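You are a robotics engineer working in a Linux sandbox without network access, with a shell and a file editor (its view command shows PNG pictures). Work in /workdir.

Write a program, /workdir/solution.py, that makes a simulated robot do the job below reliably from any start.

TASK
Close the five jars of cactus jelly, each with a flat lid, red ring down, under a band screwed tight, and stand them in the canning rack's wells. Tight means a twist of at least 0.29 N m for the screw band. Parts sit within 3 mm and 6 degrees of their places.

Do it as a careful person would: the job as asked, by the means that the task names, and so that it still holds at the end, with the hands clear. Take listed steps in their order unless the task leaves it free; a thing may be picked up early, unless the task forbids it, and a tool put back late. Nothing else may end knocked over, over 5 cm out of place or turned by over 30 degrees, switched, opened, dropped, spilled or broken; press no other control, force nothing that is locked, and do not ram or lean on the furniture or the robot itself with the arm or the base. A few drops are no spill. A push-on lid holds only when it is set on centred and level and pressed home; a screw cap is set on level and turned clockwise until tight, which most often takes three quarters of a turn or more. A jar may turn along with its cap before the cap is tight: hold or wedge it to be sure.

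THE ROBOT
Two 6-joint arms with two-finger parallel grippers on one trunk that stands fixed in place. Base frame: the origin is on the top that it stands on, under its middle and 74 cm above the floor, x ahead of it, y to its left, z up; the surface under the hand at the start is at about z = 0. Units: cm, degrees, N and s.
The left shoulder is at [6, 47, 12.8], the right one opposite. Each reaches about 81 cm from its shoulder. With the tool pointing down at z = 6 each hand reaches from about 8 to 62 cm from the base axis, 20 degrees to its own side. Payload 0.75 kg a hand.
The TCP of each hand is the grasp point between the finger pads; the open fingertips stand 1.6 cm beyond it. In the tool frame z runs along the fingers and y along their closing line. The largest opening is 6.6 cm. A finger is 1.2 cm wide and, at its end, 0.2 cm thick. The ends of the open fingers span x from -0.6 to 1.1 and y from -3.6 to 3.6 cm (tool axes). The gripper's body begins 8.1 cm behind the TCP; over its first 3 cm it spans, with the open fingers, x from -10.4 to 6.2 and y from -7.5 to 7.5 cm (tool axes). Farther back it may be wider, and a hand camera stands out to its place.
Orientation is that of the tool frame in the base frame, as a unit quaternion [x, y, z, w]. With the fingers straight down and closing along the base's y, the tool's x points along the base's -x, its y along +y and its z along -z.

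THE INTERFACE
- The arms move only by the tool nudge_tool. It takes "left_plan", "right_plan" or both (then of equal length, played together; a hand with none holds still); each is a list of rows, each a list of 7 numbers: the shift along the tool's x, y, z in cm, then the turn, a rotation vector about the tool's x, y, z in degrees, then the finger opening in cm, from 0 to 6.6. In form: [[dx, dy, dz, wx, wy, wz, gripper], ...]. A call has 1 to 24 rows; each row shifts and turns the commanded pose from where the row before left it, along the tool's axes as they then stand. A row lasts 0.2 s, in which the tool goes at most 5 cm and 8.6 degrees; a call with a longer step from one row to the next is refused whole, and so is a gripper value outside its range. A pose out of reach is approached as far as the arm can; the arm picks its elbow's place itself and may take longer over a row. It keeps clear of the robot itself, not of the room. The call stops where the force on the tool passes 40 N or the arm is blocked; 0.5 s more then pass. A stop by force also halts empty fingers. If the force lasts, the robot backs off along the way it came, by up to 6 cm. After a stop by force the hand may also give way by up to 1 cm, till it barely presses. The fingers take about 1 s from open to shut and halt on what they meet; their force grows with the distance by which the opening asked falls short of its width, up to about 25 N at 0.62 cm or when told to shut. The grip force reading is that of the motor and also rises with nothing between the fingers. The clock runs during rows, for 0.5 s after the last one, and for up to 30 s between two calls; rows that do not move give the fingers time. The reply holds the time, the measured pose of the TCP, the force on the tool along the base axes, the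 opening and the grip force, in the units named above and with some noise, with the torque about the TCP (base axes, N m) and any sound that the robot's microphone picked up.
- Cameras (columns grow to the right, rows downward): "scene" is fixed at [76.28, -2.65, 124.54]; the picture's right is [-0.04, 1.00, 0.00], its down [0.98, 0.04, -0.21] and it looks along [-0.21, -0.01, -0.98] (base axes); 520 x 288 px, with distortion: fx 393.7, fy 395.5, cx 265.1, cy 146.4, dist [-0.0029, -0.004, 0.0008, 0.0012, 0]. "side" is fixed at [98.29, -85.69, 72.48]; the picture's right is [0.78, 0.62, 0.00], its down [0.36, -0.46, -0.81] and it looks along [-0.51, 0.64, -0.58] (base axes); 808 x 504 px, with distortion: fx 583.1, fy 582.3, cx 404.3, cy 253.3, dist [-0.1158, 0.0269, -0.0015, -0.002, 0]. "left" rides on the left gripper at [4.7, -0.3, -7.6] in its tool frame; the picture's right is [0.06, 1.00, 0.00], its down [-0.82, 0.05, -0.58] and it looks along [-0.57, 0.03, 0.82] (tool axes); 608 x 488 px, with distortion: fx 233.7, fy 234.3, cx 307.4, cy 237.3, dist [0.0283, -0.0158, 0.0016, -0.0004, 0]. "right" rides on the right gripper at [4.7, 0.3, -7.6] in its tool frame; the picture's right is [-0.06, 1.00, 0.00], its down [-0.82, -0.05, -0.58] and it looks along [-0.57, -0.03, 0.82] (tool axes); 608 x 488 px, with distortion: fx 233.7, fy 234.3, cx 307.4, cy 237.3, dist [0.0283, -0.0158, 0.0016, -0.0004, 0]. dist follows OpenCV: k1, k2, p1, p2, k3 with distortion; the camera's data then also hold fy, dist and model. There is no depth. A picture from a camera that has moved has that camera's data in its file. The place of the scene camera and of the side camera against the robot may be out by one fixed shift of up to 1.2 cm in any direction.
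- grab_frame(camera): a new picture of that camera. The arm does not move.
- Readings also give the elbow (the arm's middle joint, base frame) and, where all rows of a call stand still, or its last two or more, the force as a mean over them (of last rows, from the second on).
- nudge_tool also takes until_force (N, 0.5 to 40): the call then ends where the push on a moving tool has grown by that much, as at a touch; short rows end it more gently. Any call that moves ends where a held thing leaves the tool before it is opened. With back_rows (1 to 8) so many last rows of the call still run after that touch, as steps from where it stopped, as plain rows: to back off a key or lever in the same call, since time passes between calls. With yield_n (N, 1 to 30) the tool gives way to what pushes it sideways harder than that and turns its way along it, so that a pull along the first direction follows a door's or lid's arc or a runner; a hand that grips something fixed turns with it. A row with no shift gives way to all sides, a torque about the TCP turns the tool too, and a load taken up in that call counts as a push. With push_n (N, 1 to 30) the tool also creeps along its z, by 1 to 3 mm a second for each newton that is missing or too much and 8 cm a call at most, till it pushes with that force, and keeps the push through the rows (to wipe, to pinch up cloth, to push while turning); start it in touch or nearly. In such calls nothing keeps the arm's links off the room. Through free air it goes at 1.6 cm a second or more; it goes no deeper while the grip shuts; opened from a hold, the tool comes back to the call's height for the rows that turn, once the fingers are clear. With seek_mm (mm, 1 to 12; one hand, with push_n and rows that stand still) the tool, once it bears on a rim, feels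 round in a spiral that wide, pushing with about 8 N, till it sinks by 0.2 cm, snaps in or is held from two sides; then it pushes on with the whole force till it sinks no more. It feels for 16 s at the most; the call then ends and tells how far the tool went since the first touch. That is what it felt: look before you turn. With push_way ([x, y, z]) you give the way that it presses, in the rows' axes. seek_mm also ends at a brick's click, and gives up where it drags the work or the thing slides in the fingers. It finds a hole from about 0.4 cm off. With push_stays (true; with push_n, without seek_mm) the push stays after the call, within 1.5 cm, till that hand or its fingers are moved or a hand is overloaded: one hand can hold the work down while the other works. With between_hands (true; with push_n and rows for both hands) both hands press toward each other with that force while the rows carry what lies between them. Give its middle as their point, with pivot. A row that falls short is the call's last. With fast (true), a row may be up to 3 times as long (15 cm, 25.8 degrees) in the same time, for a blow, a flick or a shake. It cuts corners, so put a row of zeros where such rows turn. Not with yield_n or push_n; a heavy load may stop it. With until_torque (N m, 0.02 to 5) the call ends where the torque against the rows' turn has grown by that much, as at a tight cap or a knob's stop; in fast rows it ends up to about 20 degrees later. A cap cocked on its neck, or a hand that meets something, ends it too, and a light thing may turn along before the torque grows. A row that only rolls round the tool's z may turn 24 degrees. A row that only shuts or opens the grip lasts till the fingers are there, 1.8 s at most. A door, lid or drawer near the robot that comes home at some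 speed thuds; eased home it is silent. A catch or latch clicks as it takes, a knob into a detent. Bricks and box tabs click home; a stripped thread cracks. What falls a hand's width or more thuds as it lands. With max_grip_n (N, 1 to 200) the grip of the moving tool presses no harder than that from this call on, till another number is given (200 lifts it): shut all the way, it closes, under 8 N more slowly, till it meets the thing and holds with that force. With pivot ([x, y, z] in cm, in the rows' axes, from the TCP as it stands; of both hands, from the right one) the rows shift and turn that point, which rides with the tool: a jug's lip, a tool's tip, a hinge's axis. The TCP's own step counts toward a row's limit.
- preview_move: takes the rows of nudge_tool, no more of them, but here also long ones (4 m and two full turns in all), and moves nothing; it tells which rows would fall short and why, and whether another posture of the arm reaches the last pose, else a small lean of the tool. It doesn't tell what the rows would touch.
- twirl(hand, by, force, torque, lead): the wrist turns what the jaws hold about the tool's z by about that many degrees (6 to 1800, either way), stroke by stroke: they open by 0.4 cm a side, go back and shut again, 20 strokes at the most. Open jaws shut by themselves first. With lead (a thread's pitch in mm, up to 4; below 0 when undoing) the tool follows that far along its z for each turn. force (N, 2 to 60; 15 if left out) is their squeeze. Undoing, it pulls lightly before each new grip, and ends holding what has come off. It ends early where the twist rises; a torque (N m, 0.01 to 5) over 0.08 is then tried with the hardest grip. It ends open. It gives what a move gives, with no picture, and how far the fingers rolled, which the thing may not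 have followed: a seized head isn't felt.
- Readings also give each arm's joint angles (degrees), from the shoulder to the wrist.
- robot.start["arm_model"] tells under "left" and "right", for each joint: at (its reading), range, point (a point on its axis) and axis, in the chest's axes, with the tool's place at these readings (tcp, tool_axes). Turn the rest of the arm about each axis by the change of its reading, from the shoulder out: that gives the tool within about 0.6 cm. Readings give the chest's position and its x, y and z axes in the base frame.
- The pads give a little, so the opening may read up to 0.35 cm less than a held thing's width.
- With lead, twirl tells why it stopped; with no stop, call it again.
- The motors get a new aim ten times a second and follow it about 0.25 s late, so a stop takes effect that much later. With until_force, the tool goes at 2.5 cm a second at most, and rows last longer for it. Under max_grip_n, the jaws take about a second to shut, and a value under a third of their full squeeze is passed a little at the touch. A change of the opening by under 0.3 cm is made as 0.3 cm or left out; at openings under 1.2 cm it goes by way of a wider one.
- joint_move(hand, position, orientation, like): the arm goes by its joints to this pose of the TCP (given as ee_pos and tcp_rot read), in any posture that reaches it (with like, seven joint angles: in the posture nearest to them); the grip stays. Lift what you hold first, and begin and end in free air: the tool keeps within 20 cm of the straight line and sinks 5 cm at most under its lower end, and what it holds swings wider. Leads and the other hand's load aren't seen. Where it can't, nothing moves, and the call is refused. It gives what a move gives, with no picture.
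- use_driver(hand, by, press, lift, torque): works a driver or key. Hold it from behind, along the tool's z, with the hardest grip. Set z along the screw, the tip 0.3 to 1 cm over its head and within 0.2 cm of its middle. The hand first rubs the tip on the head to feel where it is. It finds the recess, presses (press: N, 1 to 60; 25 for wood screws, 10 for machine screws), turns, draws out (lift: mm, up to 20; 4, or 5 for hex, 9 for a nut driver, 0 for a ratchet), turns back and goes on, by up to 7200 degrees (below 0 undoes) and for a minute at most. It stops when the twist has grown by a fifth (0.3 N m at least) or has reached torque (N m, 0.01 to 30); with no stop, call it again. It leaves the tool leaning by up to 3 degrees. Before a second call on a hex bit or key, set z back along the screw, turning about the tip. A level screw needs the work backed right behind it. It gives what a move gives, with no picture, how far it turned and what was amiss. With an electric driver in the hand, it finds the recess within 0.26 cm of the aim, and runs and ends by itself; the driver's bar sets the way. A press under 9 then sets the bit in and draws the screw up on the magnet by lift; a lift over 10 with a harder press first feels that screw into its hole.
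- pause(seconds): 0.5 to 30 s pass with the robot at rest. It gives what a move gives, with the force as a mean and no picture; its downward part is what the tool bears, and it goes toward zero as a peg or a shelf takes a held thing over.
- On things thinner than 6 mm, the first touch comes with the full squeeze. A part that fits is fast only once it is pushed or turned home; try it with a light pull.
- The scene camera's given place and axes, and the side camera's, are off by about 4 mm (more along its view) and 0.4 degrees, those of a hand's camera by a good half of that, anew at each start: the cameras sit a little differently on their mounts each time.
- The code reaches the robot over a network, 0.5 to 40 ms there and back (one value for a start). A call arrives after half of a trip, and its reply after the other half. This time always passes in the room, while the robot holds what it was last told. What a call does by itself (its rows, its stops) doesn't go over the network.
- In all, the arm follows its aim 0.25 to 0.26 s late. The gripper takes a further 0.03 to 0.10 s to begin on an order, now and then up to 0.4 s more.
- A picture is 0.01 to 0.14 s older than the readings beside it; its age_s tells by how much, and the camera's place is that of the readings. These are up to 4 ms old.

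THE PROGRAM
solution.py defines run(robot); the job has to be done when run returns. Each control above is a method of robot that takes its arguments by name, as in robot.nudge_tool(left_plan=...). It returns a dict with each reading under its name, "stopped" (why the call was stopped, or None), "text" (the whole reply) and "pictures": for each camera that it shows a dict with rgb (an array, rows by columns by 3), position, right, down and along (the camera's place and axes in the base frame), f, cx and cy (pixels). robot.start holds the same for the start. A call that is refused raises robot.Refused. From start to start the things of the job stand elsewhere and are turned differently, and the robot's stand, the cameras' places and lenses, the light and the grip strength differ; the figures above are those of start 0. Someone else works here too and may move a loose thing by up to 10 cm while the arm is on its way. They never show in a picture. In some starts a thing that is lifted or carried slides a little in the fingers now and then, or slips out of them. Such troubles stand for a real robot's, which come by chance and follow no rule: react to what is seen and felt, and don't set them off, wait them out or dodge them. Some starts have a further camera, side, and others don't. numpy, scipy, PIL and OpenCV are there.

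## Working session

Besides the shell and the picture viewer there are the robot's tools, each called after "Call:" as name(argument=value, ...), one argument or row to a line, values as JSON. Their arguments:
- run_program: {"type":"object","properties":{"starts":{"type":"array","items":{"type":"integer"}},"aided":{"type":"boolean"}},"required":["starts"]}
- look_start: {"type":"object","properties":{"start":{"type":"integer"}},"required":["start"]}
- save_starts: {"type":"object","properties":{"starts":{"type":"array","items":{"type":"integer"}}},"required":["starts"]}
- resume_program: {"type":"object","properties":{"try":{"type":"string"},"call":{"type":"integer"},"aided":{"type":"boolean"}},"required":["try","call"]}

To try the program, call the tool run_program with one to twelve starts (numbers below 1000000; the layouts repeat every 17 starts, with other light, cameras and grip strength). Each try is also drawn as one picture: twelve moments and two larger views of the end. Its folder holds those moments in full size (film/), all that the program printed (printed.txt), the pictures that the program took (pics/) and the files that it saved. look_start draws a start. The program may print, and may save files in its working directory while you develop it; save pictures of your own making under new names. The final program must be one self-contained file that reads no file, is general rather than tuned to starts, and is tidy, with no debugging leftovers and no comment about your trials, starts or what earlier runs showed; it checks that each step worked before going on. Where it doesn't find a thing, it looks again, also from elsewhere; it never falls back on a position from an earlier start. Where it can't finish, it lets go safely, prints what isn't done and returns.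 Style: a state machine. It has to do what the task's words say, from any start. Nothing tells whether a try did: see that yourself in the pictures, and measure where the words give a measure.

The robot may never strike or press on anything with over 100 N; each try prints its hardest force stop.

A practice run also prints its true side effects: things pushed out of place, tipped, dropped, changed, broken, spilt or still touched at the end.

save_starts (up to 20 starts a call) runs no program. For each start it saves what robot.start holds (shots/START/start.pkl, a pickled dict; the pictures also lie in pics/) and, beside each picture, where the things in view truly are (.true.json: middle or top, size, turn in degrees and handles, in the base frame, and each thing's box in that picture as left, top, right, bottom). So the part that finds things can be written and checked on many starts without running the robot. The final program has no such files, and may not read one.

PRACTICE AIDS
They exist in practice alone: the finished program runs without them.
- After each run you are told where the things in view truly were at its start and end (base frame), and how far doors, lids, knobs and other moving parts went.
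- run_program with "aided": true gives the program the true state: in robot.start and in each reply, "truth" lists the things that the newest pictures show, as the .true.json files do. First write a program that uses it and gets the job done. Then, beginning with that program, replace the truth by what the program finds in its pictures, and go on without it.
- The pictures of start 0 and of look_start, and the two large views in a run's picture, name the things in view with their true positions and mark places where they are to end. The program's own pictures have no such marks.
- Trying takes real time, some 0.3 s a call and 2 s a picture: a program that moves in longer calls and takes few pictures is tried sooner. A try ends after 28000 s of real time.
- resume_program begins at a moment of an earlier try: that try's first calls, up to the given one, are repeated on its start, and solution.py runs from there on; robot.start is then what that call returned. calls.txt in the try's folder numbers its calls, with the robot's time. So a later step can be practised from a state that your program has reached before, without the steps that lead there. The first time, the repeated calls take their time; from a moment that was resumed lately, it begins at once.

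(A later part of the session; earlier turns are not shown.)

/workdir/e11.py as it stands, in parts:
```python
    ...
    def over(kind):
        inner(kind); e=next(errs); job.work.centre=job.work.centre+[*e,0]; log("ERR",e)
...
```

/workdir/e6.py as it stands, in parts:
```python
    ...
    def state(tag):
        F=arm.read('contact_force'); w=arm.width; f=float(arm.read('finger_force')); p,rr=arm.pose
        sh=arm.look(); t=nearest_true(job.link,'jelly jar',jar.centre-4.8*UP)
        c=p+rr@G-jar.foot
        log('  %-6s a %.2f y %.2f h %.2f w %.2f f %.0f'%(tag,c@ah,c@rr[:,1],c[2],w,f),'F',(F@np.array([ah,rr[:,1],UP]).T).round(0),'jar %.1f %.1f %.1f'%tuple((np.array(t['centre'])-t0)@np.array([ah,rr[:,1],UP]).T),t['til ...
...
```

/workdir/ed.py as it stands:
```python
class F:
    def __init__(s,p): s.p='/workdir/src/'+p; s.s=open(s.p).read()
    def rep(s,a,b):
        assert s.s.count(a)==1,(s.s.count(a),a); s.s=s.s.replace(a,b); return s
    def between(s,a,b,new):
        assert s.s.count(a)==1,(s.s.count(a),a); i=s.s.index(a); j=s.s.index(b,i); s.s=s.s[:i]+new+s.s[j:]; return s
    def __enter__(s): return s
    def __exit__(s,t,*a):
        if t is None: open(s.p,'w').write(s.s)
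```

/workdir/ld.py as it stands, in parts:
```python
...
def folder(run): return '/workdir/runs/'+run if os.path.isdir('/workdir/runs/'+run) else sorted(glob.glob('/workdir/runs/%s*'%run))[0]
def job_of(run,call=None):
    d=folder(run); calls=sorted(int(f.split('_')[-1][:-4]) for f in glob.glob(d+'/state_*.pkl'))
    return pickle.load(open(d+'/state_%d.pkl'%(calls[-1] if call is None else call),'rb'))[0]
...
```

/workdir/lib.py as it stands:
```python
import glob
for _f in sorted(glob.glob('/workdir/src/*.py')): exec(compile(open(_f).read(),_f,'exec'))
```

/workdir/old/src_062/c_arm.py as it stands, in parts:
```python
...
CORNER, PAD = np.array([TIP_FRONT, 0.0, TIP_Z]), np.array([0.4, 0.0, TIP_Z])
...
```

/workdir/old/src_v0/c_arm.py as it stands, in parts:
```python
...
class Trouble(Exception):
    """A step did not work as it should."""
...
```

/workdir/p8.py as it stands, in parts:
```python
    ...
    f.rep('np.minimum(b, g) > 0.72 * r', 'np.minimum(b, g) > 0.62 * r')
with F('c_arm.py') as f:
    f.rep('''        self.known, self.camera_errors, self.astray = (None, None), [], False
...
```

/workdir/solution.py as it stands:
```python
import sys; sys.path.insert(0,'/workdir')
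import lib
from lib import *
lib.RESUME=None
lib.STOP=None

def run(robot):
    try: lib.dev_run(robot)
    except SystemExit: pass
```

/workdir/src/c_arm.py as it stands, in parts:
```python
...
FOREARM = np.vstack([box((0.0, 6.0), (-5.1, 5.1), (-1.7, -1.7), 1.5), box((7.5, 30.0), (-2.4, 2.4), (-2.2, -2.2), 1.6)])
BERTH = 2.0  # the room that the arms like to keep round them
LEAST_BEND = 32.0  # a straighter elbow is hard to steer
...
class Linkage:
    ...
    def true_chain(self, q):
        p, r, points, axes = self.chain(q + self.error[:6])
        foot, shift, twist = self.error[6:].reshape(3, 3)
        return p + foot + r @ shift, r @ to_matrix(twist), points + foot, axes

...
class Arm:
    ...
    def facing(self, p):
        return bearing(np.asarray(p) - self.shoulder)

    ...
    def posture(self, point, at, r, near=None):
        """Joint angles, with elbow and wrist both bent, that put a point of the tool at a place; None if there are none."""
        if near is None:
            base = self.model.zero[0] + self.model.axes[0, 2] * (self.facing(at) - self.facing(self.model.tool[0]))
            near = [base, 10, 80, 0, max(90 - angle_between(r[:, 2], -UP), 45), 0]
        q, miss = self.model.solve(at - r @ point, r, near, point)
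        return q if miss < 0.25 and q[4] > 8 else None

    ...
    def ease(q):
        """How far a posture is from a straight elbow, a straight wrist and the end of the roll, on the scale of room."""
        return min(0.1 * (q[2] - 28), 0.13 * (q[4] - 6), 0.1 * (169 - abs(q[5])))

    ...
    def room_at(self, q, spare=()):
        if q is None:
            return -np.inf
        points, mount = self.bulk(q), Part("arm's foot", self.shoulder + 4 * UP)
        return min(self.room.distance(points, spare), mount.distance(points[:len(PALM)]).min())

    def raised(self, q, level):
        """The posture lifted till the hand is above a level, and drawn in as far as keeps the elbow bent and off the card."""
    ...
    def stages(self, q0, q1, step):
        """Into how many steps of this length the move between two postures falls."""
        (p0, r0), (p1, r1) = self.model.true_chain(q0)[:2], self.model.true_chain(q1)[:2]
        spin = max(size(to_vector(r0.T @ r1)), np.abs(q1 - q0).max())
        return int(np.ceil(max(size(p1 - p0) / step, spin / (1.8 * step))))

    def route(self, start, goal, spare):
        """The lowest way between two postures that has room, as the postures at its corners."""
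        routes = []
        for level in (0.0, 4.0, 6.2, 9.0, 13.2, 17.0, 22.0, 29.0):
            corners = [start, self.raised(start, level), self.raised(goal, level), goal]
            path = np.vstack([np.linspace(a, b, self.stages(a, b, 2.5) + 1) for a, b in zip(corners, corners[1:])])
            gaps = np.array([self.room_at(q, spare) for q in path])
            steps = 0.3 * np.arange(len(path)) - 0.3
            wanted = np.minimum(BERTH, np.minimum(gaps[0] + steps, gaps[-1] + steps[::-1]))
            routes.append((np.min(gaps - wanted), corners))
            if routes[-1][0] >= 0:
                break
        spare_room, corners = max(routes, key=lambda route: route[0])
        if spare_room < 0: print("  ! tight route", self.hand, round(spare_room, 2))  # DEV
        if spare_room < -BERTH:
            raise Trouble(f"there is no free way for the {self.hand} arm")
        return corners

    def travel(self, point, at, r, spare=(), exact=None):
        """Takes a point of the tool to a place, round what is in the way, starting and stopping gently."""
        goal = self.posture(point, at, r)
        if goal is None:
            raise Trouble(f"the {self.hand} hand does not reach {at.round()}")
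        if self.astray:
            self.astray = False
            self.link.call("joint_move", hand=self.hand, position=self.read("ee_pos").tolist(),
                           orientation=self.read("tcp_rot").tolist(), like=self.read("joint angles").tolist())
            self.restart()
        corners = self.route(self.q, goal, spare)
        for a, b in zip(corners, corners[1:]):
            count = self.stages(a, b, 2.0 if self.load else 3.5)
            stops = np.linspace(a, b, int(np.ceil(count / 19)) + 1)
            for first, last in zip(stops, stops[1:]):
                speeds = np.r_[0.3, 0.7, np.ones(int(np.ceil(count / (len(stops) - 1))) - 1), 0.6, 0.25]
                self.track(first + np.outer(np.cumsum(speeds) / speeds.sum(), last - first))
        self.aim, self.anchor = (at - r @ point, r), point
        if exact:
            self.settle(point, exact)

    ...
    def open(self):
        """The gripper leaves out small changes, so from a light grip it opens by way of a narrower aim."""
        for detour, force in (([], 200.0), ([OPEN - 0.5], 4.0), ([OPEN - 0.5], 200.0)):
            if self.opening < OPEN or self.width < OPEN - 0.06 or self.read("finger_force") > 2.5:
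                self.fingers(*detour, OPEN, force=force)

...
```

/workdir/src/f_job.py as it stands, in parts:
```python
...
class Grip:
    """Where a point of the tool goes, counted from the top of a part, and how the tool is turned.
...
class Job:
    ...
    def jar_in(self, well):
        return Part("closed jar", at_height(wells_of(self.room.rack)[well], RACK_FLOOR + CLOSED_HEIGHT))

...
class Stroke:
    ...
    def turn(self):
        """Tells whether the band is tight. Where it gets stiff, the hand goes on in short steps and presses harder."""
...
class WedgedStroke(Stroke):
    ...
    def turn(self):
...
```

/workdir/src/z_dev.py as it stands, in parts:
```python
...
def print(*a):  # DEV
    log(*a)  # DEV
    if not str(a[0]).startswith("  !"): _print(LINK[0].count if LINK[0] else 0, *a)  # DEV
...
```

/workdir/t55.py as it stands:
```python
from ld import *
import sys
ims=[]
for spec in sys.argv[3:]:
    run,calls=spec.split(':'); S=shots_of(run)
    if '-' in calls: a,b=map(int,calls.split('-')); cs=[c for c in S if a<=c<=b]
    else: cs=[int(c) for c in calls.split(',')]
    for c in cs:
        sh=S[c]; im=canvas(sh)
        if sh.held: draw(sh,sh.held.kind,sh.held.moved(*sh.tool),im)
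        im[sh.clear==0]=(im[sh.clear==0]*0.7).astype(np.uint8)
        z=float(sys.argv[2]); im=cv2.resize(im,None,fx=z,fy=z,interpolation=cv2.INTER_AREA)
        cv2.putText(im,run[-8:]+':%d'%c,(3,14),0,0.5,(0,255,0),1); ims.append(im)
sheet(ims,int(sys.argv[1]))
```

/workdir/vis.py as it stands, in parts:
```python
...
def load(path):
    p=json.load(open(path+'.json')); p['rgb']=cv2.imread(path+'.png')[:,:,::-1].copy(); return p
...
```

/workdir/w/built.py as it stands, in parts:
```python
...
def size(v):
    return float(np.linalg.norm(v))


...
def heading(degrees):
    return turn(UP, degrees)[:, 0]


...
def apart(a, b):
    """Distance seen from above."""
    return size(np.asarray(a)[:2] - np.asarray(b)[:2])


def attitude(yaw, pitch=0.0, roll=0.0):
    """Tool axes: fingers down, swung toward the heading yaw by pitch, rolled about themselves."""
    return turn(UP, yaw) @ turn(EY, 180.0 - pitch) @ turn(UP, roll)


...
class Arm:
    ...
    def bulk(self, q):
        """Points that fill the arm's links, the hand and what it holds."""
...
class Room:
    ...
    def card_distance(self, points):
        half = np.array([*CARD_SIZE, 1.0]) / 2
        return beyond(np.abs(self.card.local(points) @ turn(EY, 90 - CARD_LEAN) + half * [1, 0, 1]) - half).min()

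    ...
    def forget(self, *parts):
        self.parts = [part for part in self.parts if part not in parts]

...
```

```bash
cd /workdir && cat > seg.sh <<'E'
#!/bin/bash
# seg.sh run from to [width]
awk -v a=$2 -v b=$3 '$1>=a && $1<=b' /workdir/runs/$1/log.txt | grep -v "  roll " | cut -c1-${4:-170}
E
chmod +x seg.sh; echo 173; ./seg.sh 091_start173 660 745; echo 177; ./seg.sh 091_start177 312 360; echo 180; ./seg.sh 091_start180 125 182
```

```text
173
660 work shows band off 0.20 rise 0.29 lean 0.7
660 top band [44.07 -1.79 10.69] lean 0.7 q 0.73 0.98 | true [44.1, -2.0, 10.0] d [-0.02  0.21 -0.14] tilt 0
660 plan [('0.19', 3, 'r', 32), ('0.20', 2, 'l', 32), ('0.39', 1, 'l', 32)]
660 == take_closed_jar t 1025 real 1723
663 well 3 [ 47.55 -11.09   3.65] moved [-0.07 -0.12  0.  ] [0.   0.   0.07] {3: 0.81}
666 closed [-0.11 -0.29  0.18] q 0.64 1.00
669 closed [ 0.07  0.03 -0.08] q 0.75 0.56
678 at [-0.11 -0.02 -0.27] [0.9 0.5 3.1]
680   ! stop 680 ['right_ee_pos: [46.6, 0.18, 12.48]', 'right_contact_force: [-1.8, -3.1, -0.5]', 'right_gripper_width: 4.99', 'right_elbow: [20.38, -30.61, 34.21]', "rig
680 Trouble: stopped in row 9 (right hand): the held thing left the tool
680 == regroup t 1056 real 1765
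682 == next_step t 1059 real 1768
682 == find_work t 1059 real 1768
684 == next_step t 1061 real 1771
684 == inspect_closed_jar t 1061 real 1771
686 work shows band off 0.12 rise 0.45 lean 0.6
686 top band [43.96 -1.97 10.85] lean 0.6 q 0.70 1.00 | true [44.0, -1.9, 10.0] d [-0.03 -0.07  0.02] tilt 0
686 plan [('0.23', 3, 'r', 44), ('0.20', 2, 'l', 32), ('0.39', 1, 'l', 32)]
686 == take_closed_jar t 1063 real 1776
688 well 3 [ 47.53 -11.14   3.65] moved [-0.01 -0.05  0.  ] [0.   0.   0.07] {3: 0.82}
691 closed [-0.01  0.02 -0.07] q 0.73 1.00
694 closed [-0.03 -0.05  0.01] q 0.60 0.59
700 at [-0.02 -0.08 -0.11] [0.1 0.  1.7]
702 == stow t 1086 real 1808
702   ! little room right 1.30
708 probe [0.03 0.09 0.  ] foot [ 0.06  0.04 -1.46] F [ 1.1 -0.8 -0.4] 6.19
709 down [ 0.11  0.12 -0.08] F [-0.1 -0.3  1.9]
713 == inspect_closed_jar t 1105 real 1848
716 work shows band off 0.12 rise 0.39 lean 0.9
716 top band [ 47.61 -10.98  10.79] lean 0.9 q 0.68 1.00 | true [47.7, -10.9, 10.0] d [-0.08 -0.08 -0.04] tilt 0
716 plan [('0.00', 3, 'r', 54), ('0.20', 2, 'l', 32), ('0.39', 1, 'l', 32)]
718 == next_step t 1116 real 1861
718 == take_jar t 1116 real 1861
720 examine jar [ 61.37 -47.35  10.53] lean 0.8 q 0.99 1.00 | true [61.4, -47.4, 5.8] d [-0.01 -0.02 -0.07] tilt 0
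723 examine jar [ 61.39 -47.34  10.47] lean 0.7 q 0.66 1.00 | true [61.4, -47.4, 5.8] d [ 0.05  0.04 -0.13] tilt 0
733 at [ 0.04  0.04 -0.01] [0.7 0.6 4.2]
736 hold jar q 0.57 0.42 moved [-0.04  0.08  0.03] 0.3 w 6.19 25.6 ahead/up [-1.88  1.84] True
736 hold jar [ 61.18 -47.37  13.51] lean 0.2 q 0.57 0.42 | true [61.2, -47.5, 8.8] d [-0.03  0.14 -0.09] tilt 0
736 == bring_jar t 1139 real 1887
737   ! stop 737 ['right_ee_pos: [62.47, -48.9, 22.35]', 'right_contact_force: [-1.9, 0.1, -0.7]', 'right_gripper_width: 4.99', 'right_elbow: [19.99, -45.09, 39.9]', "rig
737 Trouble: stopped in row 8 (right hand): the held thing left the tool
737 == regroup t 1142 real 1892
738 == next_step t 1143 real 1893
738 == find_work t 1143 real 1893
177
315 examine jar [ 67.39 -33.45  10.49] lean 1.6 q 0.88 1.00 | true [67.9, -33.0, 5.8] d [-0.38 -0.5  -0.1 ] tilt 0
318 examine jar [ 67.15 -33.42  10.57] lean 0.2 q 0.66 1.00 | true [67.9, -33.0, 5.8] d [-0.76 -0.43 -0.03] tilt 0
326 at [0.02 0.13 0.01] [ 1.  -0.1  3.9]
329 hold jar q 0.20 0.54 moved [0.05 0.1  1.1 ] 0.8 w 6.24 0.1 ahead/up [-1.8   2.79] True
329 hold jar q 0.19 0.54 moved [0.15 0.24 1.  ] 2.4 w 6.24 0.1 ahead/up [-1.65  2.7 ] True
329 == bring_jar t 512 real 863
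330   ! stop 330 ['right_ee_pos: [69.06, -33.47, 15.99]', 'right_contact_force: [3.6, -0.2, 1.1]', 'right_gripper_width: 5.0', 'right_elbow: [26.3, -44.8, 35.56]', "right
330 Trouble: stopped in row 1 (right hand): the held thing left the tool
330 == regroup t 514 real 865
331 == next_step t 514 real 866
331 == find_work t 514 real 866
333 == next_step t 518 real 870
333 == take_jar t 518 real 870
335 examine jar [ 67.64 -33.4   10.43] lean 1.6 q 0.84 1.00 | true [68.1, -33.0, 5.8] d [-0.33 -0.43 -0.17] tilt 0
339 examine jar [ 67.33 -33.38  10.54] lean 0.2 q 0.70 1.00 | true [68.1, -33.0, 5.8] d [-0.78 -0.39 -0.06] tilt 0
349 at [0.11 0.04 0.03] [1.  0.2 3.4]
352 hold jar q 0.57 0.43 moved [-0.    0.04  0.02] 0.4 w 6.17 32.9 ahead/up [-1.93  1.75] True
352 hold jar [ 67.27 -33.44  13.55] lean 0.9 q 0.57 0.43 | true [68.0, -33.0, 8.7] d [-0.8  -0.4   0.05] tilt 1
352 == bring_jar t 536 real 894
353   ! stop 353 ['right_ee_pos: [68.94, -33.06, 25.11]', 'right_contact_force: [6.5, 1.0, 2.9]', 'right_gripper_width: 5.0', 'right_elbow: [25.2, -44.9, 36.6]', "right j
353 Trouble: stopped in row 9 (right hand): the held thing left the tool
353 == regroup t 540 real 898
354 == next_step t 541 real 899
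354 == find_work t 541 real 899
180
129 above [-0.11  0.04 -0.02]
130 lowered [ 0.16 -0.19  0.  ] [ 3.3 -4.   4.8]
135 == inspect_station t 228 real 313
138 work shows lid off 1.21 rise 0.31 lean 5.5
138 top lid [37.74 13.02 11.11] lean 5.5 q 0.75 1.00 | true [37.6, 13.1, 10.8] d [ 0.13 -0.07  0.13] tilt 5
138 == take_lid t 232 real 318
149 at [-0.    0.02  0.02] [ 6.6 -6.7 -0.5]
152 hold lid q 0.37 0.89 moved [-0.    0.02 -0.02] 1.2 w 6.58 7.6 ahead/up [-0.96  0.91] True
152 hold lid q 0.59 0.91 moved [ 0.01  0.   -0.07] 2.4 w 6.58 7.6 ahead/up [-0.94  0.85] True
152 hold lid [37.44 13.14 13.18] lean 4.4 q 0.59 0.91 | true [37.3, 13.2, 12.9] d [ 0.13 -0.05  0.1 ] tilt 4
152 == set_lid t 246 real 340
154 hold lid q 0.38 0.89 moved [-0.02 -0.    0.08] 0.8 w 6.58 7.7 ahead/up [-1.01  0.86] True
154 hold lid q 0.48 0.89 moved [-0.02 -0.01  0.03] 3.3 w 6.58 7.7 ahead/up [-1.01  0.81] True
154 hold lid [39.04 11.68 15.  ] lean 3.3 q 0.48 0.89 | true [39.0, 11.8, 14.7] d [ 0.04 -0.12  0.12] tilt 3
154 under it [ 0.96 -0.1   0.45] q 0.12 0.64
154 Trouble: the jar is not where it was
154 == regroup t 248 real 346
154 == take_stock t 248 real 346
158 Trouble: the jar in work is not seen
158 == regroup t 253 real 359
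158 == next_step t 253 real 359
158 == find_work t 253 real 359
179   ! stop 179 ['left_ee_pos: [50.18, 56.78, 26.44]', 'left_contact_force: [-5.2, -0.9, -3.3]', 'left_gripper_width: 5.56', 'left_elbow: [17.68, 49.69, 40.92]', "left j
179 Trouble: stopped in row 7 (left hand): the held thing left the tool
179 == regroup t 295 real 460
180 == next_step t 297 real 462
180 == find_work t 297 real 462
```

```bash
cd /workdir && python build.py && cp solution.py w/fallback_091.py; echo 180; ./seg.sh 091_start180 95 130 150; echo 181; ./seg.sh 091_start181 106 128 150;./seg.sh 091_start181 1130 1172 150; echo 176; ./seg.sh 091_start176 1160 1335 140; OMP_NUM_THREADS=1 python t55.py 3 0.6 091_start180:138,152,154 091_start176:1181-1183 091_start181:1130-1143 2>&1 | tail -2
```

```text
2238 lines; longest 175
180
95 hold jar q 0.70 0.44 moved [-0.03  0.03 -0.01] 0.1 w 6.19 26.9 ahead/up [-1.81  1.88] True
95 hold jar [38.35 12.36 13.73] lean 0.4 q 0.70 0.44 | true [38.4, 12.4, 8.9] d [-0.02 -0.05  0.03] tilt 0
103 == next_step t 183 real 245
103 == inspect_station t 183 real 245
107 work shows jar off 0.02 rise 0.20 lean 0.5
107 top jar [38.64 12.24 10.8 ] lean 0.5 q 0.98 1.00 | true [38.6, 12.3, 5.8] d [ 0.03 -0.1   0.2 ] tilt 0
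107 == take_lid t 193 real 255
110 examine lid [51.61 17.81  2.65] lean 0.5 q 0.78 1.00 | true [51.6, 18.0, 2.4] d [ 0.01 -0.19  0.07] tilt 0
115 at [ 0.19  0.01 -0.03] [10.6 -5.3 -2.1]
118 hold lid q 0.49 0.88 moved [0.1  0.17 0.05] 0.6 w 6.14 7.7 ahead/up [-1.4   1.37] True
118 hold lid [51.54 17.99  5.76] lean 0.5 q 0.49 0.88 | true [51.5, 18.2, 5.5] d [ 0.04 -0.21  0.08] tilt 0
118 == set_lid t 206 real 275
122 hold lid q 0.48 0.88 moved [-0.01  0.03 -0.02] 0.6 w 6.14 7.9 ahead/up [-1.44  1.33] True
122 hold lid [40.22 10.54 14.83] lean 0.9 q 0.48 0.88 | true [40.1, 10.7, 14.5] d [ 0.12 -0.16  0.15] tilt 0
122 under it [ 0.03  0.02 -0.01] q 0.88 0.26
129 above [-0.11  0.04 -0.02]
130 lowered [ 0.16 -0.19  0.  ] [ 3.3 -4.   4.8]
181
108 at [-0.19 -0.02 -0.34] [1.7 1.8 3. ]
111 hold jar q 0.66 0.49 moved [-0.07 -0.04  0.07] 0.5 w 6.29 26.2 ahead/up [-1.55  2.36] True
111 hold jar [ 59.55 -36.32  13.92] lean 0.4 q 0.66 0.49 | true [59.5, -36.4, 9.1] d [0.02 0.07 0.02] tilt 0
111 == bring_jar t 185 real 261
113   ! stop 113 ['right_ee_pos: [61.24, -22.69, 16.49]', 'right_contact_force: [-2.0, 0.3, -0.8]', 'right_gripper_width: 4.99', 'right_elbow: [22.5, 
113 Trouble: stopped in row 11 (right hand): the held thing left the tool
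113 == regroup t 190 real 272
114 == next_step t 192 real 274
114 == find_work t 192 real 274
116 found lying jar [ 68.47 -16.97   3.4 ] lean 90.0 q 0.62 1.00 | true [65.4, -20.8, 3.4] d [ 0.11  0.05 -0.  ] tilt 90
116 == stand_up t 195 real 281
118 lying lying jar [ 68.51 -16.9    3.4 ] lean 90.0 q 0.61 1.00 | true [65.4, -20.8, 3.4] d [ 0.17  0.11 -0.  ] tilt 90
127 rolled lying jar [ 68.51 -16.9    3.4 ] lean 90.0 q 0.61 1.00 | true [65.1, -20.7, 3.4] d [ 0.47  0.01 -0.  ] tilt 90
127 Trouble: the fingers had no room round the lying jar
127 == regroup t 218 real 333
1134 new lying jar [ 69.51 -18.78   3.4 ] lean 90.0 q 0.73 0.60 | true [65.0, -20.9, 3.4] d [ 0.12  0.18 -0.  ] tilt 90
1134 == next_step t 1795 real 2968
1134 == stand_up t 1795 real 2968
1136 lying lying jar [ 69.49 -18.92   3.4 ] lean 90.0 q 0.57 1.00 | true [65.0, -20.9, 3.4] d [ 0.1   0.05 -0.  ] tilt 90
1143 rolled lying jar [ 69.49 -18.92   3.4 ] lean 90.0 q 0.57 1.00 | true [65.7, -22.5, 3.4] d [-0.6   1.65 -0.  ] tilt 90
1143 Trouble: the fingers had no room round the lying jar
1143 == regroup t 1816 real 3003
1145 == take_stock t 1819 real 3006
1159 new lying jar [ 70.28 -20.53   3.4 ] lean 90.0 q 0.56 0.87 | true [65.7, -22.5, 3.4] d [ 0.1   0.25 -0.  ] tilt 90
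1159 == next_step t 1840 real 3036
1159 == stand_up t 1840 real 3036
1162 lying lying jar [ 70.3  -20.68   3.4 ] lean 90.0 q 0.58 1.00 | true [65.7, -22.5, 3.4] d [ 0.12  0.09 -0.  ] tilt 90
1170 rolled lying jar [ 70.3  -20.68   3.4 ] lean 90.0 q 0.58 1.00 | true [65.3, -21.6, 3.4] d [ 0.52 -0.81 -0.  ] tilt 90
1170 Trouble: the fingers had no room round the lying jar
1170 == regroup t 1864 real 3065
1172 == take_stock t 1867 real 3068
176
1165 at [-0.03 -0.11 -0.17] [-0.9 -0.6  2.7]
1167 == stow t 1774 real 3031
1167   ! little room left 1.01
1173 probe [ 0.08 -0.06  0.  ] foot [-0.49  0.33 -2.57] F [ 0.5 -1.5  0.1] 6.16
1174 down [-0.06 -0.06  0.16] F [ 11.9 -12.7  -1.7]
1178 == inspect_closed_jar t 1793 real 3086
1183 Trouble: the jar in work is not seen
1183 == regroup t 1799 real 3105
1183 == next_step t 1799 real 3105
1183 == find_work t 1799 real 3105
1189   ! tight route left -0.32
1193   ! tight route left -0.46
1228 Trouble: the jar in work is not found
1228 == regroup t 1877 real 3288
1228 == next_step t 1877 real 3288
1228 == find_work t 1877 real 3288
1269 found lying closed jar [57.7  53.54  3.5 ] lean 90.0 q 0.55 0.85 | true [50.3, 53.6, 4.5] d [ 2.18 -0.17 -1.  ] tilt 73
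1269 == stand_up t 1948 real 3464
1271 lying lying closed jar [56.27 52.39  3.5 ] lean 90.0 q 0.59 1.00 | true [50.3, 53.1, 3.5] d [ 0.76 -0.51  0.  ] tilt 88
1271 == take_by_body t 1951 real 3469
1271 grip [-0. 10. -0.] -7.950701769545785 4.964993905979215
1277 lying lying closed jar [56.55 52.47  3.5 ] lean 90.0 q 0.49 1.00 | true [50.3, 53.1, 3.5] d [ 1.03 -0.39  0.  ] tilt 88
1287   ! stop 1287 ['left_ee_pos: [44.09, 53.68, 1.76]', 'left_contact_force: [5.1, 0.7, 3.2]', 'left_gripper_width: 6.6', 'left_elbow: [24.
1287 Trouble: stopped in row 8 (left hand): the force on the tool passed its limit at 40 N (the readings are from after the stop)
1287 == regroup t 1968 real 3489
1288 == next_step t 1970 real 3491
1288 == find_work t 1970 real 3491
1295   ! tight route left -0.42
1299   ! tight route left -1.14
1307 found lying closed jar [56.39 52.66  3.5 ] lean 90.0 q 0.48 1.00 | true [50.4, 53.1, 3.5] d [ 0.79 -0.05  0.  ] tilt 88
1307 == stand_up t 2003 real 3531
1309 lying lying closed jar [56.38 52.5   3.5 ] lean 90.0 q 0.59 1.00 | true [50.4, 53.1, 3.5] d [ 0.77 -0.37  0.  ] tilt 88
1309 == take_by_body t 2007 real 3535
1309 grip [-0. 10. -0.] -7.950701769545782 4.924364812138169
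1313 lying lying closed jar [56.66 52.6   3.5 ] lean 90.0 q 0.53 1.00 | true [50.4, 53.1, 3.5] d [ 1.05 -0.31  0.  ] tilt 88
1330 foot [-0.14  0.51  0.19] 0.8875 1.0
1330      lying closed jar [56.66 52.6   3.5 ] lean 90.0 q 0.53 1.00 | true [50.6, 53.8, 3.5] d [ 0.85 -1.01  0.  ] tilt 88
1332 foot [ 0.42  0.53 -0.14] 0.2807017543859649 0.7125
1332      lying closed jar [56.66 52.6   3.5 ] lean 90.0 q 0.53 1.00 | true [50.7, 53.6, 3.5] d [ 0.75 -0.81  0.  ] tilt 88
1333 Trouble: the fingers have pushed the lying jar along
1333 == regroup t 2035 real 3582
1334 == next_step t 2037 real 3585
1334 == find_work t 2037 real 3585
```

View /workdir/w/a.png

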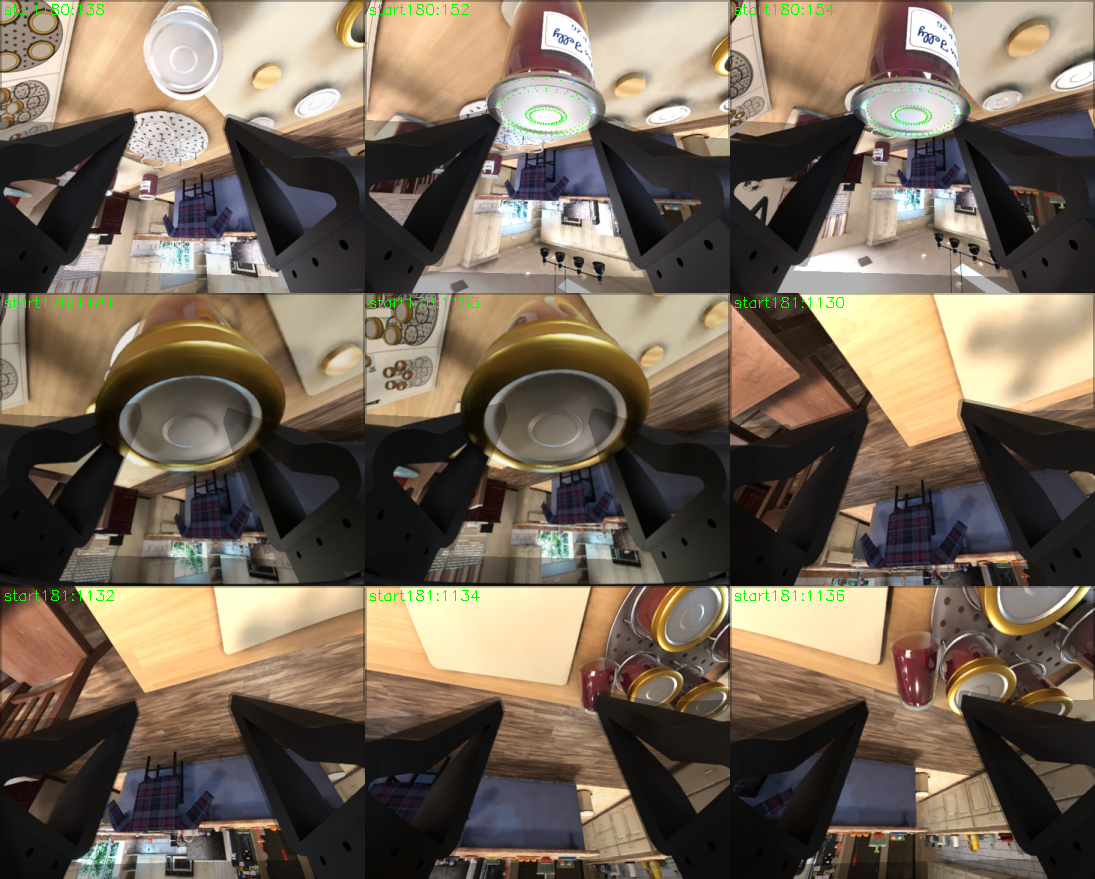

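```bash
cd /workdir && echo 184; grep -n "plan\|station \|Trouble\|little\|^[0-9]* down" runs/091_start184/log.txt | cut -c1-150 | awk -F: '{print $2":"$3}' | grep -v "== insp" | head -60; ./seg.sh 091_start184 1600 1690 150; grep -h "left the tool" -B1 runs/091_start*/log.txt | grep "! stop" | cut -c1-75
```

```text
184
52 == choose_station t 109 real 143:
52 station [41.29  8.79  1.  ] 15:
233 plan [('0.26', 3, 'l', 54), ('0.44', 0, 'r', 54), ('0.26', 3, 'l', 54), ('3.09', 1, 'r', 62), ('0.26', 3, 'l', 54), ('0.17', 4, 'r', 32), ('0.:
261 down [-0.06 -0.09  0.1 ] F [ 0.  -2.5  1.3]:
267 plan [('0.45', 0, 'r', 54), ('0.27', 3, 'l', 54), ('3.26', 1, 'r', 62), ('0.27', 3, 'l', 54), ('0.18', 4, 'r', 32), ('0.27', 3, 'l', 54), ('0.:
294 down [ 0.07  0.04 -0.05] F [0.6 1.1 0.4]:
302 plan [('0.00', 0, 'r', 62), ('0.27', 3, 'l', 54), ('3.06', 1, 'r', 62), ('0.27', 3, 'l', 54), ('0.17', 4, 'r', 32), ('0.27', 3, 'l', 54), ('0.:
450 plan [('0.27', 3, 'l', 54), ('3.06', 1, 'r', 62), ('0.27', 3, 'l', 54), ('0.17', 4, 'r', 32), ('0.27', 3, 'l', 54), ('0.56', 2, 'l', 44)]:
471 down [ 0.08 -0.23  0.15] F [ 1.4 -2.2  2.5]:
477 plan [('3.16', 1, 'r', 62), ('0.26', 3, 'l', 54), ('0.17', 4, 'r', 32), ('0.26', 3, 'l', 54), ('0.56', 2, 'l', 44)]:
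501   ! little room right -0.89:
501 Trouble: the right hand has no room to take the next part
512 plan [('0.16', 3, 'r', 32), ('3.06', 1, 'r', 62), ('0.27', 3, 'l', 54), ('0.17', 4, 'r', 32), ('0.27', 3, 'l', 54), ('0.56', 2, 'l', 44)]:
532 down [ 0.03  0.03 -0.07] F [-0.1 -0.2  2.5]:
539 plan [('0.17', 4, 'r', 32), ('0.26', 3, 'l', 54), ('3.23', 1, 'r', 62), ('0.26', 3, 'l', 54), ('0.56', 2, 'l', 44)]:
561 down [0.09 0.05 0.  ] F [0.9 0.  0.9]:
568 plan [('0.00', 4, 'r', 44), ('0.27', 3, 'l', 54), ('3.30', 1, 'r', 62), ('0.27', 3, 'l', 54), ('0.55', 2, 'l', 44)]:
715 plan [('0.27', 3, 'l', 54), ('3.30', 1, 'r', 62), ('0.27', 3, 'l', 54), ('0.55', 2, 'l', 44)]:
730   ! little room left 1.42:
742 down [ 0.13 -0.08  0.03] F [ 4.3 -4.3  0. ]:
748 plan [('3.25', 1, 'r', 62), ('0.26', 3, 'l', 54), ('0.56', 2, 'l', 44)]:
751   ! little room right 0.95:
767   ! little room right -0.86:
767 Trouble: the right hand has no room to take the next part
782 plan [('0.32', 3, 'r', 32), ('3.20', 1, 'r', 62), ('0.26', 3, 'l', 54), ('0.56', 2, 'l', 44)]:
800   ! little room right 1.06:
808 down [ 0.04  0.02 -0.  ] F [ 1.1  0.2 -0.3]:
815 plan [('3.77', 1, 'r', 62), ('0.26', 3, 'l', 54), ('0.56', 2, 'l', 44)]:
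817   ! little room right 0.93:
837   ! little room right -0.84:
837 Trouble: the right hand has no room to take the next part
851 plan [('0.43', 3, 'r', 44), ('3.19', 1, 'r', 62), ('0.26', 3, 'l', 54), ('0.56', 2, 'l', 44)]:
868   ! little room right 1.29:
879 down [0.12 0.08 0.03] F [0.  0.  1.3]:
886 plan [('3.82', 1, 'r', 54), ('0.26', 3, 'l', 54), ('0.56', 2, 'l', 44)]:
888   ! little room right 0.75:
909   ! little room right -1.58:
909 Trouble: the right hand has no room to take the next part
923 plan [('0.44', 3, 'r', 54), ('3.22', 1, 'r', 62), ('0.26', 3, 'l', 54), ('0.56', 2, 'l', 44)]:
947   ! little room right 1.46:
959 down [ 0.06  0.03 -0.06] F [-0.9  0.1  0. ]:
966 plan [('0.27', 2, 'l', 54), ('3.64', 1, 'r', 62), ('0.26', 3, 'l', 54), ('0.56', 2, 'l', 44)]:
994 down [-0.03 -0.    0.06] F [-3.4  4.6  1.6]:
1000 plan [('0.75', 3, 'l', 62), ('3.23', 1, 'r', 62), ('0.26', 3, 'l', 54), ('0.56', 2, 'l', 44)]:
1015   ! little room left 0.52:
1023 down [0.08 0.08 0.05] F [ 0.4 -2.1 -0.4]:
1029 plan [('0.00', 3, 'r', 62), ('0.43', 2, 'l', 54), ('4.06', 1, 'r', 62), ('0.56', 2, 'l', 44)]:
1181 plan [('0.43', 2, 'l', 54), ('4.06', 1, 'r', 62), ('0.56', 2, 'l', 44)]:
1197   ! little room left 1.43:
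1209 down [-0.01  0.07 -0.05] F [ 0.  -0.5  0.1]:
1215 plan [('4.05', 1, 'r', 62), ('0.56', 2, 'l', 44)]:
1218   ! little room right 0.10:
1238   ! little room right -0.87:
1238 Trouble: the right hand has no room to take the next part
1252 plan [('3.62', 1, 'r', 54), ('0.56', 2, 'l', 44)]:
1272   ! little room right -1.58:
1272 Trouble: the right hand has no room to take the next part
1283 plan [('3.85', 1, 'r', 44), ('0.54', 2, 'l', 44)]:
1299   ! little room right -1.80:
1299 Trouble: the right hand has no room to take the next part
1603 hold jar q 0.55 0.38 moved [0.05 0.14 0.01] 0.0 w 6.21 33.2 ahead/up [-1.83  1.81] True
1603 hold jar [41.15  9.23 13.54] lean 0.1 q 0.55 0.38 | true [40.8, 9.1, 8.8] d [ 0.36  0.13 -0.06] tilt 0
1610 == next_step t 2510 real 4174
1610 == inspect_station t 2510 real 4174
1613 work shows jar off 0.08 rise 0.34 lean 0.9
1613 top jar [41.36  8.76 10.94] lean 0.9 q 0.95 1.00 | true [41.0, 8.7, 5.8] d [0.3  0.02 0.34] tilt 0
1613 == take_lid t 2518 real 4183
1613   ! little room left 1.18
1615 examine lid [65.17 11.14  2.53] lean 0.7 q 0.60 1.00 | true [65.0, 10.9, 2.4] d [ 0.17  0.24 -0.05] tilt 0
1615   ! little room left 1.33
1621 at [ 0.01 -0.05 -0.17] [14.6 -8.2 -2.4]
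1624 hold lid q 0.30 0.73 moved [-0.01  0.1   0.02] 0.7 w 6.14 9.2 ahead/up [-1.92  1.46] True
1624 hold lid q 0.25 0.76 moved [-0.09  0.08  0.  ] 2.6 w 6.14 9.2 ahead/up [-1.97  1.45] True
1624 hold lid q 0.32 0.71 moved [ 0.55 -0.3   0.58] 11.8 w 6.14 9.2 ahead/up [-1.23  2.03] True
1624 hold lid [65.88 10.9   6.32] lean 11.6 q 0.32 0.71 | true [65.1, 11.1, 5.6] d [ 0.75 -0.19  0.55] tilt 0
1624 == set_lid t 2532 real 4201
1628 hold lid q 0.32 0.74 moved [ 0.15 -1.36  0.05] 0.5 w 6.14 8.5 ahead/up [-0.87  1.79] False
1628 hold lid q 0.30 0.78 moved [0.55 0.16 0.11] 0.9 w 6.14 8.5 ahead/up [-1.2   1.85] False
1628 hold lid q 0.30 0.78 moved [0.55 0.16 0.11] 0.9 w 6.14 8.5 ahead/up [-1.2   1.85] False
1628 Trouble: the lid does not sit in the fingers as it should
1628 == regroup t 2540 real 4216
1629 == take_stock t 2543 real 4220
1631 work shows jar off 0.05 rise -0.05 lean 0.5
1631 top jar [41.39  8.81 10.9 ] lean 0.5 q 0.79 1.00 | true [41.0, 8.7, 5.8] d [0.43 0.12 0.3 ] tilt 0
1631 == next_step t 2547 real 4229
1631 == inspect_station t 2547 real 4229
1633 work shows jar off 0.07 rise -0.05 lean 0.6
1633 top jar [41.4   8.82 10.9 ] lean 0.6 q 0.76 1.00 | true [41.0, 8.7, 5.8] d [0.44 0.13 0.3 ] tilt 0
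1633 == set_lid t 2549 real 4233
1636 hold lid q 0.51 0.80 moved [ 2.05 -2.44 -0.17] 1.2 w 6.14 9.0 ahead/up [1.31 1.56] False
1636 hold lid q 0.29 0.81 moved [ 0.63 -0.21  0.13] 1.3 w 6.14 9.0 ahead/up [-0.96  1.87] True
1636 hold lid q 0.29 0.81 moved [ 0.63 -0.21  0.13] 1.3 w 6.14 9.0 ahead/up [-0.96  1.87] True
1636 Trouble: the lid does not sit in the fingers as it should
1636 == regroup t 2555 real 4244
1636 == take_stock t 2555 real 4244
1638 work shows jar off 0.04 rise 0.02 lean 0.6
1638 top jar [41.35  8.83 10.91] lean 0.6 q 0.79 1.00 | true [41.0, 8.7, 5.8] d [0.39 0.16 0.32] tilt 0
1638 == next_step t 2560 real 4254
1638 == inspect_station t 2560 real 4254
1640 work shows jar off 0.04 rise 0.04 lean 0.6
1640 top jar [41.36  8.81 10.93] lean 0.6 q 0.80 1.00 | true [41.0, 8.7, 5.8] d [0.4  0.13 0.33] tilt 0
1640 == set_lid t 2561 real 4258
1643 hold lid q 0.33 0.76 moved [ 0.93 -2.09  0.2 ] 1.6 w 6.14 9.0 ahead/up [0.18 1.94] False
1643 hold lid q 0.26 0.87 moved [ 1.   -0.58  0.17] 1.3 w 6.14 9.0 ahead/up [-0.45  1.91] True
1643 hold lid q 0.26 0.87 moved [ 1.   -0.58  0.17] 1.3 w 6.14 9.0 ahead/up [-0.45  1.91] True
1643 Trouble: the lid does not sit in the fingers as it should
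1643 == regroup t 2567 real 4270
1643 == take_stock t 2567 real 4270
1646 work shows jar off 0.10 rise -0.03 lean 0.5
1646 top jar [41.43  8.86 10.9 ] lean 0.5 q 0.79 1.00 | true [41.0, 8.7, 5.8] d [0.41 0.2  0.3 ] tilt 0
1646 == next_step t 2574 real 4286
1646 == inspect_station t 2574 real 4286
1648 work shows jar off 0.08 rise -0.04 lean 0.5
1648 top jar [41.43  8.83 10.89] lean 0.5 q 0.80 1.00 | true [41.0, 8.7, 5.8] d [0.41 0.16 0.29] tilt 0
1648 == set_lid t 2576 real 4290
1651 hold lid q 0.32 0.88 moved [ 1.62 -1.31  0.16] 1.8 w 6.14 8.4 ahead/up [0.43 1.91] True
1651 hold lid q 0.32 0.87 moved [ 1.05 -0.57  0.17] 1.5 w 6.14 8.4 ahead/up [-0.42  1.91] True
1651 hold lid q 0.32 0.87 moved [ 1.05 -0.57  0.17] 1.5 w 6.14 8.4 ahead/up [-0.42  1.91] True
1651 hold lid [41.02  8.87 15.25] lean 1.4 q 0.32 0.87 | true [39.3, 9.7, 14.0] d [ 1.73 -0.83  1.07] tilt 12
1651 under it [-0.28 -0.1  -0.13] q 0.43 1.00
1658 above [-0.   -0.15  0.21]
1659 lowered [ 0.24 -0.38  1.6 ] [-2.8  1.7 15. ]
1664 == inspect_station t 2598 real 4331
1668 work shows lid off 0.75 rise 0.27 lean 4.3
1668 top lid [40.52  9.12 11.16] lean 4.3 q 0.76 1.00 | true [40.1, 9.0, 10.8] d [0.41 0.12 0.18] tilt 4
1668 == take_lid t 2605 real 4341
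1683 at [0.18 0.35 0.48] [ 7.6 -9.8  1.4]
1684 w 5.54
1684 Trouble: the fingers have missed the lid
1684 == regroup t 2624 real 4367
1686 == take_stock t 2628 real 4372
1688 work shows jar off 1.13 rise 0.08 lean 0.6
1688 top jar [41.33  8.33 10.97] lean 0.6 q 0.91 1.00 | true [40.9, 8.2, 5.8] d [0.38 0.13 0.37] tilt 0
680   ! stop 680 ['right_ee_pos: [46.6, 0.18, 12.48]', 'right_contact_force
737   ! stop 737 ['right_ee_pos: [62.47, -48.9, 22.35]', 'right_contact_for
330   ! stop 330 ['right_ee_pos: [69.06, -33.47, 15.99]', 'right_contact_fo
353   ! stop 353 ['right_ee_pos: [68.94, -33.06, 25.11]', 'right_contact_fo
179   ! stop 179 ['left_ee_pos: [50.18, 56.78, 26.44]', 'left_contact_force
113   ! stop 113 ['right_ee_pos: [61.24, -22.69, 16.49]', 'right_contact_fo
215   ! stop 215 ['left_ee_pos: [41.03, 17.75, 16.12]', 'left_contact_force
886   ! stop 886 ['right_ee_pos: [54.06, -43.45, 19.72]', 'right_contact_fo
116   ! stop 116 ['left_ee_pos: [53.71, 15.16, 15.47]', 'left_contact_force
```

```bash
cd /workdir && cp -r src old/src_091 && python - <<'E'
from ed import F
with F('c_arm.py') as f:
    f.between('    def route(self, start, goal, spare):','    def travel(','''    def between(self, a, b):
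        return np.linspace(a, b, self.stages(a, b, 2.5) + 1)

    def detour(self, start, goal, spare):
        """A level way round what stands between two postures, nearer to the shoulder or farther out; None if there is none."""
        least, ways = min(LOW_BERTH, self.room_at(start, spare), self.room_at(goal, spare)) - 0.05, [(0.0, [start])]
        for q in np.linspace(start, goal, int(self.stages(start, goal, 9.0)) + 2)[1:]:
            (p, r), reached = self.model.true_chain(q)[:2], []
            stops = [goal] if np.allclose(q, goal) else [
                self.posture(PAD, p + r @ PAD - pull * heading(self.facing(p)), turn(UP, off) @ r, q)
                for pull, off in itertools.product(range(-9, 25, 3), (0, 22, -22))]
            for stop in stops:
                if stop is not None and self.ease(stop) > 0.3 and self.room_at(stop, spare) > least:
                    options = sorted(((cost + size(stop - way[-1]) ** 2, way) for cost, way in ways), key=lambda option: option[0])
                    free = ((cost, [*way, stop]) for cost, way in options[:6]
                            if all(self.room_at(on, spare) > least for on in self.between(way[-1], stop)[1:-1]))
                    reached += itertools.islice(free, 1)
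            ways = reached
            if not ways:
                return None
        return ways[0][1]

    def route(self, start, goal, spare):
        """The lowest way between two postures that has room, as the postures at its corners. Glass goes round rather than over."""
        routes = []
        for level, around in [(0.0, False), (4.0, False), (6.2, False), *[(6.2, True)] * bool(self.load),
                              *((level, False) for level in (9.0, 12.2, 13.2, 17.0, 22.0, 29.0))]:
            ends = [self.raised(start, level), self.raised(goal, level)]
            corners = [start, *(around and self.detour(*ends, spare) or ends), goal]
            gaps = np.array([self.room_at(q, spare) for a, b in zip(corners, corners[1:]) for q in self.between(a, b)])
            steps = 0.3 * np.arange(len(gaps)) - 0.3
            wanted = np.minimum(LOW_BERTH - 0.1 if self.load else BERTH, np.minimum(gaps[0] + steps, gaps[-1] + steps[::-1]) - 0.1 * around)
            routes.append((np.min(gaps - wanted), corners))
            if routes[-1][0] >= 0:
                break
        spare_room, corners = max(routes, key=lambda route: route[0])
        if self.load: log("route", level, around, len(corners), "%.2f" % spare_room)  # DEV
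        if spare_room < 0: print("  ! tight route", self.hand, round(spare_room, 2))  # DEV
        if spare_room < -BERTH:
            raise Trouble(f"there is no free way for the {self.hand} arm")
        return corners

''')
    f.rep('''BERTH = 2.0  # the room that the arms like to keep round them''','''BERTH, LOW_BERTH = 2.0, 1.4  # the room that the arms like to keep round them, and what will do to keep a jar low''')
E
cat > t89.py <<'E'
from ld import *
import lib,sys,time
msg=[]; lib.log=lambda *a: msg.append(a) if a[0]=='route' else None; lib.print=lambda *a:None
for run in sys.argv[1:]:
    run='091_start'+run; out=[]
    for l in open(folder(run)+'/log.txt'):
        if '== bring_jar' in l or '== stow' in l:
            call=int(l.split()[0]); job,state=pickle.load(open(folder(run)+'/state_%d.pkl'%call,'rb')); arm=state.args[0]
            class Done(Exception): pass
            def travel(point,at,r,spare=(),exact=None):
                arm.route(arm.q,arm.posture(point,at,r),spare); raise Done
            arm.travel=travel; t=time.time()
            try: state()
            except Done: out.append('%s%d:%s%s(%.0fs)'%(l.split()[2][0],call,msg[-1][1],'*' if msg[-1][2] else '',time.time()-t))
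            except Trouble as e: out.append('T')
    print(run,' '.join(out))
E
(OMP_NUM_THREADS=1 timeout 200 python -u t89.py 170 173 177 182 &  OMP_NUM_THREADS=1 timeout 200 python -u t89.py 172 175 183 185; wait); for d in runs/091_*; do grep -A1 "top lid" $d/log.txt | grep -c "== take_lid"; done | xargs
```

```text
091_start170 b106:6.2(0s) s232:0.0(0s) s267:0.0(0s) b299:6.2*(3s) s441:0.0(0s) b472:6.2*(2s) s689:0.0(0s) s727:0.0(0s) b763:12.2(3s) s921:0.0(0s) b992:12.2(3s) s1200:12.2(1s)
091_start172 b111:6.2(0s) s247:6.2(0s) b282:6.2*(3s) s431:6.2*(2s) b469:0.0(0s) s619:6.2(0s) b655:6.2*(4s) s801:6.2*(3s) b834:6.2*(3s) s982:6.2(0s)
091_start173 b98:9.0(2s) s220:0.0(0s) s254:6.2(0s) b293:6.2*(3s) s421:0.0(0s) s457:6.2*(2s) b493:0.0(0s) s645:0.0(0s) s702:6.2(0s) b736:6.2*(3s) b961:6.2*(3s) s1106:0.0(0s)
091_start175 b101:6.2(0s) s225:0.0(0s) s266:6.2(0s) b295:6.2*(3s) s490:0.0(0s) s526:6.2*(1s) b563:6.2*(3s) s718:0.0(0s) s752:6.2(0s) b789:6.2*(4s) s960:6.2(0s) b998:13.2(3s) s1218:6.2(0s)
091_start177 b126:6.2(0s) s257:0.0(0s) s294:0.0(0s) b329:6.2*(3s) b352:6.2*(3s)
091_start182 b103:6.2(0s) s308:6.2(0s) b345:6.2*(3s) s613:0.0(0s) b645:6.2*(3s) s811:0.0(0s) b850:6.2*(3s) s1066:6.2*(2s) b1103:6.2*(3s) s1311:6.2*(2s)
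091_start183 b86:6.2(0s) s249:0.0(0s) b300:6.2*(3s) s430:13.2(1s) b464:6.2*(3s) s609:6.2*(1s) b648:6.2*(3s) s810:6.2*(1s) b847:6.2*(4s) s1006:17.0(3s) b1021:6.2*(5s) s1052:0.0(0s)
091_start185 b127:6.2(0s) s263:6.2(0s) b295:0.0(0s) s504:0.0(0s) s542:0.0(0s) b574:6.2*(4s) s714:0.0(0s) b794:6.2*(3s) s942:0.0(0s) b1040:6.2*(2s) s1198:12.2(1s)
0 0 1 0 0 0 1 0 0 0 1 0
```

```bash
cd /workdir && cat > t90.py <<'E'
from ld import *
import lib
lib.log=lambda *a:None
job=job_of('091_start184',[int(l.split()[0]) for l in open(folder('091_start184')+'/log.txt') if '== inspect_closed_jar' in l][0])
job.room.forget(job.work)
jar=job.jar_in(1); print(jar.centre)
for arm in job.arms:
    print(arm.hand,apart(arm.shoulder,jar.centre))
    for pitch in (58,62,66,70,74,78):
        row=[]
        for off in (0,10,-10,20,-20,30,-30,40,-40,50,-50):
            g=Grip(ROOT,-BAND_GRIP*UP,attitude(arm.facing(jar.centre)+off,pitch),((0,0),(0,4.6)))
            Q=[arm.posture(g.point,jar.centre+s,g.r) for s in g.stops]
            row.append('   -    ' if any(q is None for q in Q) else '%4.1f/%3.1f'%(min(job.room.card_distance(arm.bulk(q)) for q in Q),min(map(arm.ease,Q))))
        print(pitch,' '.join(row))
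E
OMP_NUM_THREADS=1 timeout 100 python -u t90.py; grep -h "^[0-9]* lowered" -A4 runs/091_start1[78]*/log.txt | grep "work shows lid" | awk '{print $6}' | sort -n | tail -8 | xargs
```

```text
[59.42 -4.4  10.82]
left 74.13757144720591
58    -        -        -        -        -        -        -        -        -        -        -    
62    -        -        -        -        -        -        -        -        -        -        -    
66    -        -        -        -        -        -        -        -        -        -        -    
70    -        -        -        -        -        -        -        -        -        -        -    
74    -        -        -     13.2/0.4 17.2/0.4    -        -        -        -        -        -    
78    -        -        -        -        -        -        -        -        -        -        -    
right 68.32970359959833
58 -0.5/1.3 -0.4/1.8 -0.3/1.8 -0.3/2.1 -0.5/2.1 -0.2/1.3 -0.5/1.4 -0.3/0.4 -0.4/0.4 -0.3/0.4 -0.5/0.4
62 -0.4/0.5 -0.3/0.5 -0.5/0.5 -0.2/2.5 -0.4/2.5 -0.2/1.8 -0.4/1.8 -0.5/0.6 -0.5/0.6 -0.5/0.4 -0.5/0.4
66    -        -        -     -0.2/2.4 -0.4/2.4 -0.3/2.2 -0.5/2.2 -0.5/1.1 -0.5/1.1 -0.5/0.4 -0.5/0.4
70    -        -        -        -        -     -0.3/2.5 -0.4/2.6 -0.4/1.5 -0.5/1.5 -0.5/0.4 -0.5/0.4
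74    -        -        -        -        -     -0.4/2.8 -0.5/2.8 -0.3/1.8 -0.4/1.8 -0.4/0.4 -0.5/0.4
78    -        -        -        -        -     -0.4/3.0 -0.5/3.0 -0.3/2.0 -0.5/2.0 -0.4/0.4 -0.5/0.4
0.16 0.17 0.18 0.19 0.21 0.27 0.75 1.21
```

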